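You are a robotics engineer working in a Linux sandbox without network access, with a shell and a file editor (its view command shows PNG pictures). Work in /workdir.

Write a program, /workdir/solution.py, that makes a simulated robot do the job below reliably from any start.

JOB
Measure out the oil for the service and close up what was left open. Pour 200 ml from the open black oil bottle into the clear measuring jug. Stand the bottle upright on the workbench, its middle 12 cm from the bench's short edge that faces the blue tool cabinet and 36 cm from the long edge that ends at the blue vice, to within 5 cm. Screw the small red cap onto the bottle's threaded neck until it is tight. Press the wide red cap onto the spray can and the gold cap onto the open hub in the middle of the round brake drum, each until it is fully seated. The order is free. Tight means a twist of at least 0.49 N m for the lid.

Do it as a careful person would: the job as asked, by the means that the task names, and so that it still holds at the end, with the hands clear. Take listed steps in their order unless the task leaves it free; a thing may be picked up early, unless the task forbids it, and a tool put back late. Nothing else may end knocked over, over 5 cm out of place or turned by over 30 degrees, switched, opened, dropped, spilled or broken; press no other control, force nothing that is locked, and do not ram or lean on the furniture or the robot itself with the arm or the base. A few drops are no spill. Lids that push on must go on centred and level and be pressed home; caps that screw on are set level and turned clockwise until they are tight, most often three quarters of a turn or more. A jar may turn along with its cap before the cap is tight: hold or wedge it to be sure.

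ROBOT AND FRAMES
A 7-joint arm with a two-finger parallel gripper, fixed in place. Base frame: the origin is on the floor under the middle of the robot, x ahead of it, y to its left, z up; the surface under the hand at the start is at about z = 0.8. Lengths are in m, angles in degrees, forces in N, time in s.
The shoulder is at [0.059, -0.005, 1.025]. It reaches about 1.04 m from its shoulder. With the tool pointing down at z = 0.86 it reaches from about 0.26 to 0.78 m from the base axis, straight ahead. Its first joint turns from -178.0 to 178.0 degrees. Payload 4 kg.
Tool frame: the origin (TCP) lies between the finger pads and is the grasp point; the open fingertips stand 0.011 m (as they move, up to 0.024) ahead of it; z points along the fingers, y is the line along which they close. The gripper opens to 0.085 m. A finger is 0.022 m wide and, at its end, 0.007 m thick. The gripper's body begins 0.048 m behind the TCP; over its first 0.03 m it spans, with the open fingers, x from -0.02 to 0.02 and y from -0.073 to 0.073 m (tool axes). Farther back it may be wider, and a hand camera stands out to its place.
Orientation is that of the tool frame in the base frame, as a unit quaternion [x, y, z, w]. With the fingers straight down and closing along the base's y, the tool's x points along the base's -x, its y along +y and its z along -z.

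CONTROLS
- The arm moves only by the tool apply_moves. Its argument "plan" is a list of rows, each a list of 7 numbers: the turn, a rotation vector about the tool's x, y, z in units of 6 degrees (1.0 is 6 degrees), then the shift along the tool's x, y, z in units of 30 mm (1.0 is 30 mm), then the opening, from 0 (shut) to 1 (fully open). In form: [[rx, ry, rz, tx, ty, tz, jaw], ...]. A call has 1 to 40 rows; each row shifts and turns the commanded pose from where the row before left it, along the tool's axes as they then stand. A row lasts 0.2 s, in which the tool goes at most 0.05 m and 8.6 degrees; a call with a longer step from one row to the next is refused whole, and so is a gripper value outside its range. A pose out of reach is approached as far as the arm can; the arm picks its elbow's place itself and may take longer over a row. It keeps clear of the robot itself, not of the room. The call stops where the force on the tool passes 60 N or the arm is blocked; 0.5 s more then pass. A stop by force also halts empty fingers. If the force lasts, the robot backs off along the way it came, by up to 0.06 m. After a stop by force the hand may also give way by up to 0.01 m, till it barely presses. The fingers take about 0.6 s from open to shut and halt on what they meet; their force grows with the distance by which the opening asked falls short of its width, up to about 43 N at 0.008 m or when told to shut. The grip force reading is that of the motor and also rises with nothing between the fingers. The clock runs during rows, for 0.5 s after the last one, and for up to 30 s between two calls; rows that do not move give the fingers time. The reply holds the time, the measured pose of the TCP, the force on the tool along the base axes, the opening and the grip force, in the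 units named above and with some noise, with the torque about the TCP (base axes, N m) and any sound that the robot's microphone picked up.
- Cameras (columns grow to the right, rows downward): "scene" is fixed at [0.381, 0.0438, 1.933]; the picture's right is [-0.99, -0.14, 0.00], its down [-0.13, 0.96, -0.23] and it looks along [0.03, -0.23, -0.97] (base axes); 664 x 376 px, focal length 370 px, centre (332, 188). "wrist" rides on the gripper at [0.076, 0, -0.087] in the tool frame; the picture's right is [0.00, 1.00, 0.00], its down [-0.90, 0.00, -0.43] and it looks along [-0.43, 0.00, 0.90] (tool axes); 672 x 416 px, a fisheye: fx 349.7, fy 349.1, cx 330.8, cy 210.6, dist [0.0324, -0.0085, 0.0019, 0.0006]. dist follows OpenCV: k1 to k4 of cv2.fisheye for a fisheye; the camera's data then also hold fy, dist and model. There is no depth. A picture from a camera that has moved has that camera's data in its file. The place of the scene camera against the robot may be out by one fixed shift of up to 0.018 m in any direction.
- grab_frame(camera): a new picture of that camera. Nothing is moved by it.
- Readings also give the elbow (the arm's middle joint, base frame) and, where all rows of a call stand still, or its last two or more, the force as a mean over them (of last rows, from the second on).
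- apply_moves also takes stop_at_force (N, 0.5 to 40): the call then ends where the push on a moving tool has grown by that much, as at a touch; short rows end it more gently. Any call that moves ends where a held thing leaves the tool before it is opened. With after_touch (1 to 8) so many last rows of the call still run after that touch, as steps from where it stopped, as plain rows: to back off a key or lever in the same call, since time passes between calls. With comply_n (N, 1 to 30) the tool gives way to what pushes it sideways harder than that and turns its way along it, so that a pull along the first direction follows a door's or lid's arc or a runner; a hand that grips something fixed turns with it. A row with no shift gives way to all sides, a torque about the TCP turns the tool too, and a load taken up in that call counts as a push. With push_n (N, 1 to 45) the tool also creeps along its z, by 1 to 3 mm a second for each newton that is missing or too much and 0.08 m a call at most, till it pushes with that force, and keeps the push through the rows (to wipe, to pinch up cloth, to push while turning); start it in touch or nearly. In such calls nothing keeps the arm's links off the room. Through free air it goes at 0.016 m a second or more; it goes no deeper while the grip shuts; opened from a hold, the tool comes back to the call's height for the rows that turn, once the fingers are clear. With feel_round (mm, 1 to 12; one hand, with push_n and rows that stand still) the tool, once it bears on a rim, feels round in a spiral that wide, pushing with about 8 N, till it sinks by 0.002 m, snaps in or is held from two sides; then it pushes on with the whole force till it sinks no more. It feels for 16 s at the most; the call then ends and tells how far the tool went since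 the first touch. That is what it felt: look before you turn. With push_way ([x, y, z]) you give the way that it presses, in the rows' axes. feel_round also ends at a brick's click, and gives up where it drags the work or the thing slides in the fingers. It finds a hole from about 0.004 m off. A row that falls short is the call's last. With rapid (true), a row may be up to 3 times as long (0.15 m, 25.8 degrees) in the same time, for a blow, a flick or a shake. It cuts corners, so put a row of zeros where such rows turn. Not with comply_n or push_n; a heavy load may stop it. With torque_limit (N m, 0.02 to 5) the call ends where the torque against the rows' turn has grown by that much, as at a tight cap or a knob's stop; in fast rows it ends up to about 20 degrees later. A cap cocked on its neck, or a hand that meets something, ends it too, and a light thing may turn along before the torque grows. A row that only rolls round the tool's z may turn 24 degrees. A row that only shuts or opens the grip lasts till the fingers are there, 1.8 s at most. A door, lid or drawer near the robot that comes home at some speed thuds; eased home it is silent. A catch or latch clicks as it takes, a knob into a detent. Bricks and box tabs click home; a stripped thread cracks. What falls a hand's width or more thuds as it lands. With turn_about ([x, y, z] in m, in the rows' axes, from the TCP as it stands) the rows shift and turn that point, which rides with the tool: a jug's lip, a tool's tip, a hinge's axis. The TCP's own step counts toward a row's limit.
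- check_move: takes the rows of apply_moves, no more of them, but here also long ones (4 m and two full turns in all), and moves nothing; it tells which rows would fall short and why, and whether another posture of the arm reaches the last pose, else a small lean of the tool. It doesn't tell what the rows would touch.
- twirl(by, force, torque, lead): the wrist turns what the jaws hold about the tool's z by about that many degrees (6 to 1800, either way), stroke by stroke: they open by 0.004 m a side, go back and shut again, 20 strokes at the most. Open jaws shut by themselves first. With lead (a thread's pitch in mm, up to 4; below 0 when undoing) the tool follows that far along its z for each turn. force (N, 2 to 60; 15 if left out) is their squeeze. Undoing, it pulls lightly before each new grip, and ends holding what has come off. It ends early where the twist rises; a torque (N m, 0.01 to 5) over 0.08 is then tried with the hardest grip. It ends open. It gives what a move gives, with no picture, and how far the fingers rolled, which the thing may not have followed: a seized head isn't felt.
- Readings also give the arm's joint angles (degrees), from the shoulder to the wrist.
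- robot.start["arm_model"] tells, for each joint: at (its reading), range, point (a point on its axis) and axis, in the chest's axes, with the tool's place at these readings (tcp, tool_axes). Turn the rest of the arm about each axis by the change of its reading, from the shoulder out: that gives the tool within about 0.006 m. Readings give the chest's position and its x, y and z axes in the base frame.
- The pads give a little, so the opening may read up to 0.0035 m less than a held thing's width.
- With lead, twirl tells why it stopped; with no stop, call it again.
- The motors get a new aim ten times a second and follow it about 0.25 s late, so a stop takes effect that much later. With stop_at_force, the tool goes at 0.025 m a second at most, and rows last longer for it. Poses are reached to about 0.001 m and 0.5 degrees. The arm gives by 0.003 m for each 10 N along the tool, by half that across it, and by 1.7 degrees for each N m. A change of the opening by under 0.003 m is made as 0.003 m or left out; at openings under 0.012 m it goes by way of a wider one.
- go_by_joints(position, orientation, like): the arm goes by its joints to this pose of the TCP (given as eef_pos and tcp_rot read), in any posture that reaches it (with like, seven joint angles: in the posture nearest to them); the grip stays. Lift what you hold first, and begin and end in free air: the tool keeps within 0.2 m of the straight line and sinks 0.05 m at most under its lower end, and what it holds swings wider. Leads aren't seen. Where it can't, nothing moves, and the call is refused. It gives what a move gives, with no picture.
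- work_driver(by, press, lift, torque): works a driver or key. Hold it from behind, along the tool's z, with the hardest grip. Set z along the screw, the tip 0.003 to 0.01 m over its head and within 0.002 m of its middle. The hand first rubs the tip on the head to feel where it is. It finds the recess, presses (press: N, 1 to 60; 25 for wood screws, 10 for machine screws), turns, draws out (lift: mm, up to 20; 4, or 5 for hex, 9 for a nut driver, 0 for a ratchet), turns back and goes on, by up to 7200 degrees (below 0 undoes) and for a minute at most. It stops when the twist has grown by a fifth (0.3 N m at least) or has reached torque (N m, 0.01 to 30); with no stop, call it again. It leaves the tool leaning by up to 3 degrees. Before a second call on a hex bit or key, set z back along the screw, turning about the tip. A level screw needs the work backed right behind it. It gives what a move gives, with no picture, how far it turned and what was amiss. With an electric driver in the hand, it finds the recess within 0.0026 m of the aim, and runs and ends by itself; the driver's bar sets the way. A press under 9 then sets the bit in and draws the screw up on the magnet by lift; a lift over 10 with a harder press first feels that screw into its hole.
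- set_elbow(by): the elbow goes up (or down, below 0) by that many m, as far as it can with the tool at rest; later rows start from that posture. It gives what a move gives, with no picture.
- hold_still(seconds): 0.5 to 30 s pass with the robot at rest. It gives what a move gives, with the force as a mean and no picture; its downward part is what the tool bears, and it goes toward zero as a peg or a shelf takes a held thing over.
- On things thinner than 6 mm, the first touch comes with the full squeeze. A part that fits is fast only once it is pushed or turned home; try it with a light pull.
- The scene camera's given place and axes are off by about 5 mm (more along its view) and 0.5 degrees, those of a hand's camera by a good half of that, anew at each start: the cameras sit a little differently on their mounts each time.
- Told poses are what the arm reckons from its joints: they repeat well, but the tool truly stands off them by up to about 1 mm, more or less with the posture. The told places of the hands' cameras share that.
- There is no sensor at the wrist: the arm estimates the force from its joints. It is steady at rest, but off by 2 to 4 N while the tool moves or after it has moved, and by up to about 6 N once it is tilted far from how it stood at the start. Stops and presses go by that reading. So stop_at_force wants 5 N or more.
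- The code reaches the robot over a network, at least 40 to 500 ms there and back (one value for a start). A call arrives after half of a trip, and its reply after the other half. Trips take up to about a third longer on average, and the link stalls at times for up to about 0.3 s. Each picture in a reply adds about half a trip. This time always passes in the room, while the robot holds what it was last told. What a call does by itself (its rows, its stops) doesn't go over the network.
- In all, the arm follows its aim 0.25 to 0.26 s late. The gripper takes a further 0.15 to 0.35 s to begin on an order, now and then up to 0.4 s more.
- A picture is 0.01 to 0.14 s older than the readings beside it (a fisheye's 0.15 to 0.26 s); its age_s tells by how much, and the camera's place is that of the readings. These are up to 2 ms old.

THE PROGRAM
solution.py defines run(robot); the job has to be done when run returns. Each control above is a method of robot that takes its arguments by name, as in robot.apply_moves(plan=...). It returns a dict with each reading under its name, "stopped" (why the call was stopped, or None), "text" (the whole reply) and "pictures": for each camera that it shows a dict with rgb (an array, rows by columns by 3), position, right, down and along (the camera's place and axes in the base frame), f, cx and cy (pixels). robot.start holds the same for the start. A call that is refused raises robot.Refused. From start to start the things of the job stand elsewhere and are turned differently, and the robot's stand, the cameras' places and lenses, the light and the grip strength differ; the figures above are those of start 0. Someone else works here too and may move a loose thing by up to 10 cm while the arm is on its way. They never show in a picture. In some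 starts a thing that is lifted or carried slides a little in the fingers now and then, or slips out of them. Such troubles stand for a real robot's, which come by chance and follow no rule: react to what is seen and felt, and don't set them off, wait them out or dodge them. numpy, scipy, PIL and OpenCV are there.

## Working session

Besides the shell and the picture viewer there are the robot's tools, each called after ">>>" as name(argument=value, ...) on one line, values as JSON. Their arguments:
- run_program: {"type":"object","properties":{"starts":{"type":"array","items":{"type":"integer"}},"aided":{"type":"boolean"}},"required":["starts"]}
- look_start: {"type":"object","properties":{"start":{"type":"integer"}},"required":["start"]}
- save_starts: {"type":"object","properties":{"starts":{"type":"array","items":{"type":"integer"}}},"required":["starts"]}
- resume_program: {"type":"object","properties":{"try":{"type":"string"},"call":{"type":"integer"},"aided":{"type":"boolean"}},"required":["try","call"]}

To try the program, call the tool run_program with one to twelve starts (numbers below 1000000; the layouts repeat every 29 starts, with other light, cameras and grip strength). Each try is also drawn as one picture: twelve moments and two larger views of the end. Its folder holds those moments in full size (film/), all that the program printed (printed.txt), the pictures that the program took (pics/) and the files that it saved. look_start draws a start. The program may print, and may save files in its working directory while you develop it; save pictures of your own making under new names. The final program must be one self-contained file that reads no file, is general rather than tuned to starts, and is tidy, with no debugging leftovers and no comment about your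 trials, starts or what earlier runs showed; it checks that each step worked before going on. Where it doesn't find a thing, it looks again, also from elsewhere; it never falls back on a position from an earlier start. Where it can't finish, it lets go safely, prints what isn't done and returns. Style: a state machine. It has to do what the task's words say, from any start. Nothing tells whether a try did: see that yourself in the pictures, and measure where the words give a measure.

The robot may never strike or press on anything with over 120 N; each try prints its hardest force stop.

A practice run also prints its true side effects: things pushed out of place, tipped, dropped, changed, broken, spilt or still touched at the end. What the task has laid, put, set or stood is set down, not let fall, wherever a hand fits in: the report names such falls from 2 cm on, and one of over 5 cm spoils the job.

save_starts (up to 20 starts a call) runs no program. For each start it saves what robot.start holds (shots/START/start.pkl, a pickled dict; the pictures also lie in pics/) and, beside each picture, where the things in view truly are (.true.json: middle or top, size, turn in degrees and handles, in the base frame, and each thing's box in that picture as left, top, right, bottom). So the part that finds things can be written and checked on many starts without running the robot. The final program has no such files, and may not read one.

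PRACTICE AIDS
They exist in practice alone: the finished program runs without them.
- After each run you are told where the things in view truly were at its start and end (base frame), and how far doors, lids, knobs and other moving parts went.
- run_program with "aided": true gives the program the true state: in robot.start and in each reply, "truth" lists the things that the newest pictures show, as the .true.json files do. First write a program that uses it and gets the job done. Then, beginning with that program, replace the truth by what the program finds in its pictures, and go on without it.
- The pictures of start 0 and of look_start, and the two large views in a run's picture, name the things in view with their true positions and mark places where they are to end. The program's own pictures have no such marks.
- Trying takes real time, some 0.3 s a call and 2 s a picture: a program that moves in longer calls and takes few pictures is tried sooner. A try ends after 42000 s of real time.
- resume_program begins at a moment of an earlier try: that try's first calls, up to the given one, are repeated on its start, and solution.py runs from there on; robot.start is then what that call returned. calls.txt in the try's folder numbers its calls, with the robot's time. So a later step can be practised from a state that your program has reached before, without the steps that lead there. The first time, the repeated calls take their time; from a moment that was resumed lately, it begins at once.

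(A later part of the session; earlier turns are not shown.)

```bash
cd /workdir; grep -v "roll " runs/035_start4/log.txt | cut -c1-200 | sed -n '1,200p'
```

```text
   0.0 #0 survey survey (real 0)
  28.8   v06 survey {'drum': [0.718, -0.077], 'bottle': [0.354, 0.281], 'jug': [0.373, 0.442], 'can': [0.715, 0.305], 'wide cap': [0.731, 0.159], 'gold cap': [0.53, -0.11], 'small cap': [0.43, 0.01]} 
  28.8 #19 choose survey (real 36)
  28.8 #19 take_cap gold cap (real 36)
  43.4   v07 spot gold cap moved 1.8 q [1.04 1.04 0.2  0.15 0.17] tilt 0 err [-1.  -1.3] true tilt 0
  50.3   v08 spot gold cap moved 0.6 q [1.18 1.18 0.16 0.11 0.16] tilt 0 err [-0.6 -0.8] true tilt 0
  58.1      take ['gold cap'] -> 4 w 0.0496 36.3 z 0.8833 lean 0
  58.1 #29 set_cap gold cap (real 61)
  64.2   v09 refit gold cap [-0.9  0.2  3.1] 0.9 w 0.0493 err [0.3 0.  1.1] tilt 1 model 0.9
  64.2   v09 spot drum moved 0.3 q [0.93 0.93 0.09 0.08 0.07] tilt 0 err [-0.4 -0.8] true tilt 0
  68.5    #37 apply_moves {'push_n': 24} [0.717, -0.0771, 0.892] F [0.2, 0.4, 24.1] w 0.0496 heard: snap
  75.8 #40 check_cap gold cap (real 87)
  82.5   v10 spot gold cap moved 1.0 q [1.01 0.26 0.27 0.16 0.22] tilt 0 err [-1.4 -0.7] true tilt 0
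  82.5 #43 choose gold cap (real 92)
  82.5 #43 take_cap wide cap (real 92)
  86.0   v11 spot wide cap moved 0.4 q [1.31 1.31 0.14 0.17 0.23] tilt 0 err [ 0.6 -1.4] true tilt 0
  91.6   v12 spot wide cap moved 0.1 q [1.3  1.3  0.24 0.02 0.35] tilt 0 err [ 0.7 -1.4] true tilt 0
  99.8      take ['wide cap'] -> 36 w 0.0605 14.2 z 0.8831 lean 15
  99.8 #53 set_cap wide cap (real 109)
 104.3   v13 refit wide cap [ 0.   0.9 -0.1] 1.2 w 0.0605 err [-0.6  0.6 -0.2] tilt 0 model 1.0
 104.3   v13 spot can moved 0.1 q [0.6  0.6  0.19 0.17 0.06] tilt 0 err [ 0.5 -1. ] true tilt 0
 109.5    #61 apply_moves {'push_n': 14} [0.7143, 0.3071, 0.9636] F [0.6, 0.0, 14.1] w 0.0653 
 116.4 #64 check_cap wide cap (real 132)
 121.0   v14 spot wide cap moved 2.1 q [1.35 0.5  0.5  0.15 0.44] tilt 0 err [ 1.  -0.6] true tilt 0
 121.0 #67 press_cap wide cap (real 136)
 126.9    #71 apply_moves {'push_n': 15} [0.7113, 0.3053, 1.0012] F [4.3, -0.5, 14.3] w 0.0 heard: snap
 133.8 #74 check_cap wide cap (real 149)
 137.2   v15 spot wide cap moved 0.9 q [1.35 0.5  0.52 0.15 0.39] tilt 0 err [ 0.2 -1.1] true tilt 0
 137.2 #77 choose wide cap (real 152)
 137.2 #77 take_bottle oil (real 152)
 142.8   v16 spot bottle moved 0.9 q [1.11 1.11 1.11 1.11 0.26] tilt 0 err [ 0.9 -1.1] true tilt 0
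 154.5   v17 spot bottle moved 0.4 q [1.29 1.29 1.29 0.9  0.2 ] tilt 0 err [ 1.2 -1.5] true tilt 0
 167.5      take ['bottle', 0.02] -> 6 w 0.0557 37.2 z 0.9753 lean 54
 167.5 #90 measure oil (real 181)
 175.2   v18 refit bottle [-6.3  0.6  2.8] 0.5 w 0.0557 err [-0.1  1.2  6.5] tilt 0 model 0.5
 175.2   v18 spot jug moved 2.9 q [0.43 0.42 0.25 0.1  0.15] tilt 0 err [ 0.1 -1.2] true tilt 0
 175.2   v18 OIL 0.0
 175.2 #94 aim oil (real 197)
 181.9   v19 refit bottle [-5.5  0.3  5.4] 5.2 w 0.0557 err [-0.5  2.1  7.5] tilt 5 model 5.0
 186.5   v20 refit bottle [ 6.   0.3 -3.4] 0.5 w 0.0557 err [-0.9  1.7 -0.8] tilt 54 model 55.2
 186.5   v20 spot jug moved 1.1 q [0.47 0.46 0.07 0.11 0.13] tilt 0 err [ 0.9 -1.9] true tilt 0
 186.5 #101 pour oil (real 216)
 190.2       weigh tilt 78.90 F -9.830 n 1 poured 8.4 ahead 14.9 left 570 sd 197 true tilt 78 real 302
 191.6       weigh tilt 78.90 F -9.820 n 2 poured 0.9 ahead 1.3 left 488 sd 155 true tilt 78 real 322
 192.9       weigh tilt 78.90 F -9.820 n 3 poured 0.5 ahead 0.6 left 475 sd 148 true tilt 78 real 324
 195.1       weigh tilt 83.37 F -10.210 n 1 poured 9.2 ahead 15.7 left 467 sd 137 true tilt 83 real 390
 196.4       weigh tilt 83.37 F -10.220 n 2 poured 0.9 ahead 1.2 left 391 sd 100 true tilt 83 real 436
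 197.7       weigh tilt 83.37 F -10.210 n 3 poured 0.5 ahead 0.7 left 383 sd 95 true tilt 83 real 478
 199.9       weigh tilt 87.47 F -10.380 n 1 poured 10.9 ahead 19.1 left 373 sd 84 true tilt 87 real 563
 201.2       weigh tilt 87.47 F -10.100 n 2 poured 82.6 ahead 107.7 left 448 sd 16 true tilt 87 real 617
 202.5       weigh tilt 87.47 F -9.920 n 3 poured 108.8 ahead 127.9 left 428 sd 14 true tilt 87 real 669
 203.9       weigh tilt 87.47 F -9.790 n 4 poured 124.8 ahead 138.7 left 412 sd 14 true tilt 87 real 719
 205.2       weigh tilt 87.47 F -9.700 n 5 poured 135.3 ahead 145.9 left 400 sd 12 true tilt 87 real 770
 206.5       weigh tilt 87.47 F -9.620 n 6 poured 144.4 ahead 152.6 left 391 sd 10 true tilt 87 real 821
 207.8       weigh tilt 87.47 F -9.560 n 7 poured 151.7 ahead 158.2 left 384 sd 8 true tilt 87 real 871
 210.0       weigh tilt 88.18 F -9.060 n 1 poured 167.6 ahead 177.9 left 370 sd 7 true tilt 87 real 957
 211.3       weigh tilt 88.18 F -8.970 n 2 poured 176.2 ahead 184.2 left 362 sd 7 true tilt 87 real 1010
 212.7       weigh tilt 88.18 F -8.880 n 3 poured 182.9 ahead 189.4 left 356 sd 7 true tilt 87 real 1062
 214.0       weigh tilt 88.18 F -8.810 n 4 poured 187.2 ahead 192.6 left 354 sd 8 true tilt 87 real 1113
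 218.5 #123 measure oil (real 1188)
 218.5    REFUSED go_by_joints it found no way there; nothing moved
 225.1    REFUSED go_by_joints it found no way there; nothing moved
 225.1    REFUSED go_by_joints it found no way there; nothing moved
 231.9   v21 refit bottle [-1.9  0.9  5.3] 1.8 w 0.0557 err [-2.5  0.3  0.2] tilt 2 model 1.7
 231.9   v21 spot jug moved 4.2 q [0.53 0.53 0.26 0.09 0.27] tilt 0 err [-1.3  1.7] true tilt 0
 231.9   v21 OIL 155.97652226385782
 231.9 #132 aim oil (real 1212)
 239.1   v22 refit bottle [-1.3 -0.3  5.2] 0.3 w 0.0557 err [-0.8 -3.   0.3] tilt 2 model 0.4
 243.5   v23 refit bottle [ 0.1 -0.2 -0. ] 0.8 w 0.0557 err [ 0.3 -2.6  1.4] tilt 56 model 55.6
 243.5   v23 spot jug moved 1.4 q [0.64 0.64 0.12 0.14 0.12] tilt 0 err [-0.   1.3] true tilt 0
 243.5 #140 pour oil (real 1233)
 247.5       weigh tilt 88.80 F -8.370 n 1 poured 166.4 ahead 174.5 left 349 sd 10 true tilt 89 real 1321
 248.8       weigh tilt 88.80 F -8.240 n 2 poured 173.6 ahead 180.5 left 344 sd 10 true tilt 89 real 1378
 250.1       weigh tilt 88.80 F -8.170 n 3 poured 180.0 ahead 186.1 left 341 sd 10 true tilt 89 real 1435
 251.4       weigh tilt 88.80 F -8.100 n 4 poured 186.2 ahead 191.7 left 341 sd 11 true tilt 89 real 1490
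 252.8       weigh tilt 88.88 F -8.030 n 5 poured 193.2 ahead 198.8 left 342 sd 10 true tilt 89 real 1542
 257.0 #147 measure oil (real 1620)
 264.4   v24 refit bottle [-4.3 -1.   0.9] 5.2 w 0.0552 err [-1.7  0.3  0.1] tilt 5 model 5.2
 264.4   v24 spot jug moved 1.4 q [0.47 0.48 0.12 0.2  0.12] tilt 0 err [-1.3  1.8] true tilt 0
 264.4   v24 OIL 223.10157693357965
 264.4 #151 stand_bottle bottle (real 1634)
 264.4 #151 put_down bottle (real 1634)
 271.0   v25 refit bottle [-0.  0.  0.] 0.3 w 0.0552 err [-0.7 -0.8  0.6] tilt 0 model 0.2
 273.4    #157 apply_moves {'stop_at_force': 7} [0.3596, 0.1161, 0.94] F [1.6, -1.1, -5.9] w 0.0552 stopped in row 6: the force on the tool changed by as much as was asked; the commanded pose now lies
 276.4      set_down ['bottle'] ->  w 0.0851 0.0 z 0.9401 lean 64
 279.1 #159 choose bottle (real 1655)
 279.1 #159 take_cap small cap (real 1655)
 282.7   v26 spot small cap moved 1.1 q [1.29 1.29 0.26 0.26 0.3 ] tilt 0 err [ 1.2 -0.5] true tilt 0
 295.1   v27 spot small cap moved 1.7 q [1.34 1.34 0.18 0.18 0.14] tilt 0 err [-0.4 -0.1] true tilt 0
 301.9      take ['small cap'] -> 5 w 0.0397 38.1 z 0.8762 lean 0
 301.9 #172 set_cap small cap (real 1675)
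 317.3   v28 refit small cap [-0.3  0.8  0.1] 1.6 w 0.0392 err [-0.7  0.1  1.1] tilt 0 model 1.6
 317.3   v28 spot bottle moved 1.3 q [1.1 1.1 1.1 1.1 0.4] tilt 0 err [0.2 0.2] true tilt 0
 320.0    #179 apply_moves {'stop_at_force': 7} [0.351, 0.1501, 1.0332] F [1.5, -1.1, -1.4] w 0.0392 stopped in row 6: the force on the tool changed by as much as was asked; the commanded pose now lie
 322.2 #179 run_down small cap (real 1702)
 322.2    #180 apply_moves {'push_n': 18} [0.3513, 0.1504, 1.03] F [0.9, -1.6, 16.4] w 0.0392 
 335.9 #185 wedge small cap (real 1722)
 343.2   v30 spot bottle moved 3.5 q [0.65 0.65 0.65 0.44 0.34] tilt 0 err [ 0.1 -0.5] true tilt 0
 360.0   v31 refit bottle [-1.4  0.9 -0. ] 2.1 w 0.0392 err [-0.8  1.7 -0.4] tilt 1 model 0.7
 375.0    #208 apply_moves {'push_n': 20.735000000000003} [0.3864, -0.064, 1.0313] F [2.8, 0.2, 18.0] w 0.0392 
 377.2    #209 apply_moves {'push_n': 20.735000000000003} [0.3884, -0.0632, 1.031] F [5.4, -3.1, 12.4] w 0.0392 
 391.9      tighten [] -> True w 0.0392 37.3 z 1.0505 lean 2
 398.9   v32 refit bottle [-17.2  -1.9   3.1] 3.0 w 0.0387 err [ 2.4 16.8  0.9] tilt 0 model 2.8
 400.2    #227 apply_moves {'stop_at_force': 7} [0.3589, 0.1649, 1.0312] F [0.1, 0.3, -2.8] w 0.0387 stopped in row 6: the force on the tool changed by as much as was asked; the commanded pose now lie
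 403.3      set_down ['bottle'] ->  w 0.0851 0.0 z 1.0313 lean 3
 405.8 #230 check_bottle small cap (real 1841)
 410.5   v33 spot bottle moved 18.0 q [0.75 0.75 0.75 0.75 0.22] tilt 0 err [-0.2 -0.6] true tilt 0
 410.5 #233 choose small cap (real 1845)
 410.5 #233 finish small cap (real 1845)
 412.4 end: calls 234 real 1846 s cpu 35 todo [] failures {}
```

```bash
cd /workdir; grep -v "roll \|weigh" runs/035_start21/log.txt | cut -c1-210 | sed -n '/stand_bottle/,$p' | head -70
```

```text
 307.7 #159 stand_bottle bottle (real 1781)
 307.7 #159 put_down bottle (real 1781)
 315.4   v28 refit bottle [-0.2 -0.  -0.2] 0.7 w 0.056 err [-1.1  0.7 -0.4] tilt 1 model 0.4
 318.5    #165 apply_moves {'stop_at_force': 7} [0.4262, -0.1107, 0.9306] F [-1.5, -0.2, -4.3] w 0.056 stopped in row 6: the force on the tool changed by as much as was asked; the commanded pose now lies on the
 322.5      set_down ['bottle'] ->  w 0.0853 0.1 z 0.9306 lean 71
 325.3 #167 choose bottle (real 1802)
 325.3 #167 take_cap small cap (real 1802)
 338.9   v29 spot small cap moved 0.7 q [1.27 1.27 0.22 0.22 0.15] tilt 0 err [ 0.5 -0.3] true tilt 0
 345.5   v30 spot small cap moved 0.8 q [1.29 1.29 0.07 0.13 0.2 ] tilt 0 err [-0.  -0.9] true tilt 0
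 354.7      take ['small cap'] -> 11 w 0.0393 28.2 z 0.8761 lean 0
 354.7 #180 set_cap small cap (real 1826)
 365.1   v31 refit small cap [-0.9  0.4 -0. ] 1.3 w 0.0393 err [-0.5  0.1  0.3] tilt 0 model 1.4
 365.1   v31 spot bottle moved 3.8 q [1.18 1.18 1.18 1.18 0.3 ] tilt 0 err [0.1 0.2] true tilt 0
 368.7    #187 apply_moves {'stop_at_force': 7} [0.4219, -0.1403, 1.0482] F [-0.7, 1.2, -0.7] w 0.0393 stopped in row 4: the force on the tool changed by as much as was asked; the commanded pose now lies on the
 370.4    #188 apply_moves {'push_n': 10, 'feel_round': 6} [0.4181, -0.138, 1.049] F [0.0, -3.2, 8.4] w 0.0393 the tool went since the first touch: [-0.0047, 0.0024, 0.0006]
 387.9 TROUBLE the small cap does not go onto its seat
 387.9 #188 recover small cap (real 1868)
 393.3 #192 put_down small cap (real 1874)
 400.3    #196 apply_moves {'stop_at_force': 7} [0.5273, 0.0137, 0.8261] F [-2.8, 0.4, 0.2] w 0.0393 stopped in row 6: the force on the tool changed by as much as was asked; the commanded pose now lies on the r
 404.1      set_down ['small cap'] ->  w 0.0853 0.1 z 0.8261 lean 1
 411.7 #201 survey small cap (real 1891)
 444.8   v37 survey {'bottle': [0.424, -0.141], 'jug': [0.699, -0.059], 'small cap': [0.527, 0.013]} missed []
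 444.8 #220 choose survey (real 1922)
 444.8 #220 take_cap small cap (real 1922)
 458.7   v38 spot small cap moved 1.0 q [1.26 1.26 0.88 0.16 0.19] tilt 0 err [1.7 0. ] true tilt 0
 464.8   v39 spot small cap moved 1.6 q [1.36 1.36 0.21 0.16 0.08] tilt 0 err [0.4 0.9] true tilt 0
 473.5      take ['small cap'] -> 4 w 0.0393 28.1 z 0.8763 lean 0
 473.5 #231 set_cap small cap (real 1945)
 490.6   v40 refit small cap [-1.3  0.5 -4.5] 1.5 w 0.0387 err [-0.8  0.6  0.3] tilt 0 model 1.4
 490.6   v40 spot bottle moved 0.7 q [1.11 1.1  1.11 1.11 0.32] tilt 0 err [0.3 0.2] true tilt 0
 494.1    #238 apply_moves {'stop_at_force': 7} [0.4219, -0.1404, 1.0288] F [-0.5, 0.0, -0.4] w 0.0387 stopped in row 6: the force on the tool changed by as much as was asked; the commanded pose now lies on the
 496.5 #238 run_down small cap (real 1974)
 496.5    #239 apply_moves {'push_n': 18} [0.4225, -0.1411, 1.0244] F [-4.1, -1.1, 17.4] w 0.0387 
 511.8 #244 wedge small cap (real 1996)
 520.3   v42 spot bottle moved 2.5 q [0.73 0.73 0.73 0.74 0.29] tilt 0 err [ 1.7 -0.8] true tilt 0
 533.8    #252 apply_moves {} [0.416, -0.1615, 1.0515] F [0.0, 0.9, -2.8] w 0.0107 stopped in row 5: the held thing left the tool; the commanded pose is now the measured one
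 535.4 TROUBLE a move fell short: stopped in row 5: the held thing left the tool; the commanded pose is now the measured one
 535.4 #252 recover small cap (real 2015)
 542.0 #256 survey small cap (real 2023)
 569.4   v48 survey {'bottle': None, 'jug': [0.698, -0.059]} missed ['bottle']
 599.4   v54 survey {'bottle': None} missed ['bottle']
 627.7   v60 survey {'bottle': None} missed ['bottle']
 627.7 #310 choose survey (real 2132)
 627.7 #310 wedge small cap (real 2132)
 627.7 TROUBLE the bottle has not been found
 627.7 #310 recover small cap (real 2132)
 635.4 #314 survey small cap (real 2140)
 663.0   v66 survey {'bottle': None, 'jug': [0.699, -0.059]} missed ['bottle']
 693.8   v72 survey {'bottle': None} missed ['bottle']
 722.0   v78 survey {'bottle': None} missed ['bottle']
 722.0 #368 choose survey (real 2259)
 722.0 #368 wedge small cap (real 2259)
 722.0 TROUBLE the bottle has not been found
 722.0 #368 recover small cap (real 2259)
 729.5 #372 survey small cap (real 2266)
 756.0   v84 survey {'bottle': None, 'jug': [0.699, -0.059]} missed ['bottle']
 786.0   v90 survey {'bottle': None} missed ['bottle']
 815.2   v96 survey {'bottle': None} missed ['bottle']
 815.2 #426 choose survey (real 2380)
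 815.2 #426 wedge small cap (real 2380)
 815.2 TROUBLE the bottle has not been found
 815.2 #426 recover small cap (real 2380)
 823.1 #430 survey small cap (real 2387)
 850.4   v102 survey {'bottle': None, 'jug': [0.699, -0.059]} missed ['bottle']
 881.0   v108 survey {'bottle': None} missed ['bottle']
 910.2   v114 survey {'bottle': None} missed ['bottle']
 910.2 #484 choose survey (real 2496)
 910.2 #484 finish survey (real 2496)
 913.8 end: calls 485 real 2500 s cpu 68 todo ['small cap'] failures {'small cap': 5}
```

```bash
cd /workdir; for s in 4 8 15 21; do ls -la --time-style=full-iso runs/035_start$s/v01.pkl runs/035_start$s/log.txt | awk '{print $7,$9}'; tail -1 runs/035_start$s/log.txt; done; grep -v "roll \|weigh" runs/035_start8/log.txt | cut -c1-190 | grep -v "recover\|TROUBLE no way\|put_down gold" | sed -n '1,14p;/run_down/,$p' | head -120
```

```text
10:36:15.171827824 runs/035_start4/log.txt
10:05:37.341828748 runs/035_start4/v01.pkl
 412.4 end: calls 234 real 1846 s cpu 35 todo [] failures {}
10:57:48.132207173 runs/035_start8/log.txt
10:05:36.600092718 runs/035_start8/v01.pkl
 915.1 end: calls 576 real 3139 s cpu 82 todo ['gold cap', 'small cap'] failures {'gold cap': 25, 'small cap': 5}
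10:53:22.848630420 runs/035_start15/log.txt
10:05:34.235150013 runs/035_start15/v01.pkl
 524.8 end: calls 329 real 2874 s cpu 37 todo [] failures {'small cap': 1}
10:47:08.638553075 runs/035_start21/log.txt
10:05:36.838166918 runs/035_start21/v01.pkl
 913.8 end: calls 485 real 2500 s cpu 68 todo ['small cap'] failures {'small cap': 5}
   0.0 #0 survey survey (real 0)
   9.8    REFUSED go_by_joints it found no way there; nothing moved
   9.8    REFUSED go_by_joints it found no way there; nothing moved
   9.8    REFUSED go_by_joints it found no way there; nothing moved
   9.8    REFUSED go_by_joints it found no way there; nothing moved
  30.4   v06 survey {'drum': [0.768, 0.206], 'bottle': [0.49, 0.583], 'jug': [0.373, 0.722], 'can': [0.628, 0.648], 'wide cap': [0.731, 0.46], 'gold cap': [0.531, 0.191], 'small cap': [0.43,
  30.4 #24 choose survey (real 37)
  30.4 #24 take_cap gold cap (real 37)
  43.2   v07 spot gold cap moved 1.4 q [1.02 1.02 0.21 0.22 0.17] tilt 0 err [-0.1 -0.2] true tilt 0
  49.0   v08 spot gold cap moved 0.8 q [0.99 0.99 0.16 0.11 0.11] tilt 0 err [ 0.6 -0.7] true tilt 0
  55.0    #34 apply_moves {} [0.5313, 0.1883, 0.8856] F [1.7, 1.5, -2.0] w 0.034 stopped in row 4: the held thing left the tool; the commanded pose is now the measured one
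  56.5 TROUBLE a move fell short: stopped in row 4: the held thing left the tool; the commanded pose is now the measured one
  62.1 #38 survey gold cap (real 64)
  66.9    REFUSED go_by_joints it found no way there; nothing moved
 425.2 #239 run_down small cap (real 2459)
 425.2    #240 apply_moves {'push_n': 18} [0.3442, 0.4446, 1.0292] F [-5.5, -1.3, 19.1] w 0.0388 
 425.2    MOVED bottle [0.351, 0.447, 0.912] (t=407.0) -> [0.344, 0.444, 0.912] yaw -116.0 tilt 0
 439.4 #245 wedge small cap (real 2480)
 449.8   v41 spot bottle moved 1.2 q [0.9  0.9  0.9  0.21 0.89] tilt 0 err [0.1 0.5] true tilt 0
 465.2   v42 refit bottle [-6.6  0.7 -1.2] 12.0 w 0.0396 err [-0.8  6.5 -1.8] tilt 0 model 12.0
 465.2 TROUBLE the bottle hangs askew
 470.0    #261 apply_moves {'stop_at_force': 7} [0.409, 0.1881, 1.0349] F [0.1, 1.1, -3.5] w 0.0396 stopped in row 5: the force on the tool changed by as much as was asked; the commanded pos
 472.8      set_down ['bottle'] ->  w 0.0853 0.0 z 1.0354 lean 12
 476.5 #265 survey small cap (real 2523)
 482.3    REFUSED go_by_joints it found no way there; nothing moved
 482.3    REFUSED go_by_joints it found no way there; nothing moved
 482.3    REFUSED go_by_joints it found no way there; nothing moved
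 482.3    REFUSED go_by_joints it found no way there; nothing moved
 503.9   v48 survey {'drum': [0.768, 0.206], 'bottle': [0.415, 0.235], 'jug': [0.373, 0.723], 'gold cap': [0.523, 0.187]} missed []
 503.9 #288 choose survey (real 2562)
 503.9 #288 wedge small cap (real 2562)
 511.9   v49 spot bottle moved 1.3 q [0.72 0.72 0.72 0.72 0.33] tilt 0 err [-0.9  0.3] true tilt 0
 526.5   v50 refit bottle [-6.4  0.2 -1.7] 8.8 w 0.0396 err [ 0.4  5.2 -1.4] tilt 0 model 8.9
 526.5 TROUBLE the bottle hangs askew
 531.5    #302 apply_moves {'stop_at_force': 7} [0.4042, 0.2004, 1.0348] F [0.1, 0.0, -2.7] w 0.0396 stopped in row 5: the force on the tool changed by as much as was asked; the commanded po
 534.3      set_down ['bottle'] ->  w 0.0853 0.1 z 1.0355 lean 9
 537.9 #306 survey small cap (real 2607)
 543.5    REFUSED go_by_joints it found no way there; nothing moved
 543.5    REFUSED go_by_joints it found no way there; nothing moved
 543.5    REFUSED go_by_joints it found no way there; nothing moved
 543.5    REFUSED go_by_joints it found no way there; nothing moved
 565.2   v56 survey {'drum': [0.768, 0.206], 'bottle': [0.406, 0.242], 'jug': [0.373, 0.723], 'gold cap': [0.523, 0.187]} missed []
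 565.2 #329 choose survey (real 2642)
 565.2 #329 wedge small cap (real 2642)
 573.3   v57 spot bottle moved 0.4 q [0.68 0.68 0.68 0.39 0.33] tilt 0 err [0.3 0.4] true tilt 0
 587.6   v58 refit bottle [-4.5 -0.1 -1.2] 8.5 w 0.0396 err [-0.2  5.1 -0.9] tilt 0 model 8.5
 587.6 TROUBLE the bottle hangs askew
 592.4    #343 apply_moves {'stop_at_force': 7} [0.4072, 0.2014, 1.0347] F [-0.9, 0.7, -2.4] w 0.0396 stopped in row 5: the force on the tool changed by as much as was asked; the commanded p
 595.4      set_down ['bottle'] ->  w 0.0853 0.0 z 1.035 lean 9
 599.3 #347 survey small cap (real 2686)
 604.8    REFUSED go_by_joints it found no way there; nothing moved
 604.8    REFUSED go_by_joints it found no way there; nothing moved
 604.8    REFUSED go_by_joints it found no way there; nothing moved
 604.8    REFUSED go_by_joints it found no way there; nothing moved
 626.2   v64 survey {'drum': [0.768, 0.207], 'bottle': [0.409, 0.239], 'jug': [0.373, 0.723], 'gold cap': [0.522, 0.187]} missed []
 626.2 #370 choose survey (real 2723)
 626.2 #370 wedge small cap (real 2723)
 634.2   v65 spot bottle moved 1.0 q [0.67 0.67 0.28 0.27 0.33] tilt 0 err [-1.3  0.8] true tilt 0
 648.3   v66 refit bottle [-7.5  1.3 -2.2] 12.0 w 0.0396 err [-0.3  6.2 -2.5] tilt 1 model 11.9
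 648.3 TROUBLE the bottle hangs askew
 652.9    #384 apply_moves {'stop_at_force': 7} [0.4064, 0.1883, 1.0349] F [0.2, 0.8, -1.0] w 0.0396 stopped in row 5: the force on the tool changed by as much as was asked; the commanded po
 655.7      set_down ['bottle'] ->  w 0.0853 0.1 z 1.0346 lean 12
 659.4 #388 survey small cap (real 2766)
 665.2    REFUSED go_by_joints it found no way there; nothing moved
 665.2    REFUSED go_by_joints it found no way there; nothing moved
 665.2    REFUSED go_by_joints it found no way there; nothing moved
 665.2    REFUSED go_by_joints it found no way there; nothing moved
 686.9   v72 survey {'drum': [0.768, 0.206], 'bottle': [0.41, 0.235], 'jug': [0.373, 0.723], 'gold cap': [0.523, 0.188]} missed []
 686.9 #411 choose survey (real 2803)
 686.9 #411 wedge small cap (real 2803)
 694.4   v73 spot bottle moved 1.1 q [0.73 0.73 0.3  0.33 0.73] tilt 0 err [-0.8  0.5] true tilt 0
 709.8   v74 refit bottle [-7.7  0.3 -0.3] 12.1 w 0.0396 err [ 0.3  6.8 -1.3] tilt 0 model 12.3
 709.8 TROUBLE the bottle hangs askew
 714.5    #425 apply_moves {'stop_at_force': 7} [0.4059, 0.1863, 1.0356] F [-0.9, 0.6, -2.9] w 0.0396 stopped in row 5: the force on the tool changed by as much as was asked; the commanded p
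 717.3      set_down ['bottle'] ->  w 0.0853 0.1 z 1.0359 lean 12
 721.0 #429 survey small cap (real 2848)
 726.8    REFUSED go_by_joints it found no way there; nothing moved
 726.8    REFUSED go_by_joints it found no way there; nothing moved
 726.8    REFUSED go_by_joints it found no way there; nothing moved
 726.8    REFUSED go_by_joints it found no way there; nothing moved
 746.9   v80 survey {'drum': [0.768, 0.206], 'bottle': [0.407, 0.237], 'jug': [0.373, 0.723], 'gold cap': [0.523, 0.188]} missed []
 746.9 #452 choose survey (real 2884)
 746.9 #452 take_cap gold cap (real 2884)
 757.0   v81 spot gold cap moved 1.5 q [0.99 0.99 0.77 0.23 0.31] tilt 0 err [0.1 0.1] true tilt 0
 764.8   v82 spot gold cap moved 0.9 q [0.98 0.98 0.28 0.15 0.14] tilt 0 err [0.5 0.9] true tilt 0
 772.3      take ['gold cap'] -> 42 w 0.0496 38.4 z 0.8861 lean 15
 772.3 #463 set_cap gold cap (real 2917)
 772.3    #464 go_by_joints {} [0.5891, 0.1855, 0.909] F [0.8, -0.6, -0.7] w 0.0308 stopped: the held thing left the tool; the commanded pose is now the measured one
 774.5 TROUBLE the arm was stopped on its way: the held thing left the tool; the commanded pose is now the measured one
 780.9 #468 survey gold cap (real 2929)
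 787.0    REFUSED go_by_joints it found no way there; nothing moved
 787.0    REFUSED go_by_joints it found no way there; nothing moved
 787.0    REFUSED go_by_joints it found no way there; nothing moved
 787.0    REFUSED go_by_joints it found no way there; nothing moved
 808.2   v88 survey {'drum': [0.768, 0.206], 'bottle': [0.407, 0.237], 'jug': [0.373, 0.723], 'gold cap': [0.653, 0.184]} missed []
 808.2 #491 choose survey (real 2969)
 808.2 #491 take_cap gold cap (real 2969)
 816.9   v89 spot gold cap moved 0.7 q [1.06 1.06 0.8  0.19 0.23] tilt 0 [0.6532 0.184  0.8   ]
 816.9 #494 fetch_cap gold cap (real 2979)
 822.9   v90 spot gold cap moved 3.9 q [1.28 1.28 0.13 0.06 0.08] tilt 180 [0.6497 0.1825 0.83  ]
 829.0 TROUBLE the fingers don't hold the gold cap
 915.1 end: calls 576 real 3139 s cpu 82 todo ['gold cap', 'small cap'] failures {'gold cap': 25, 'small cap': 5}
```

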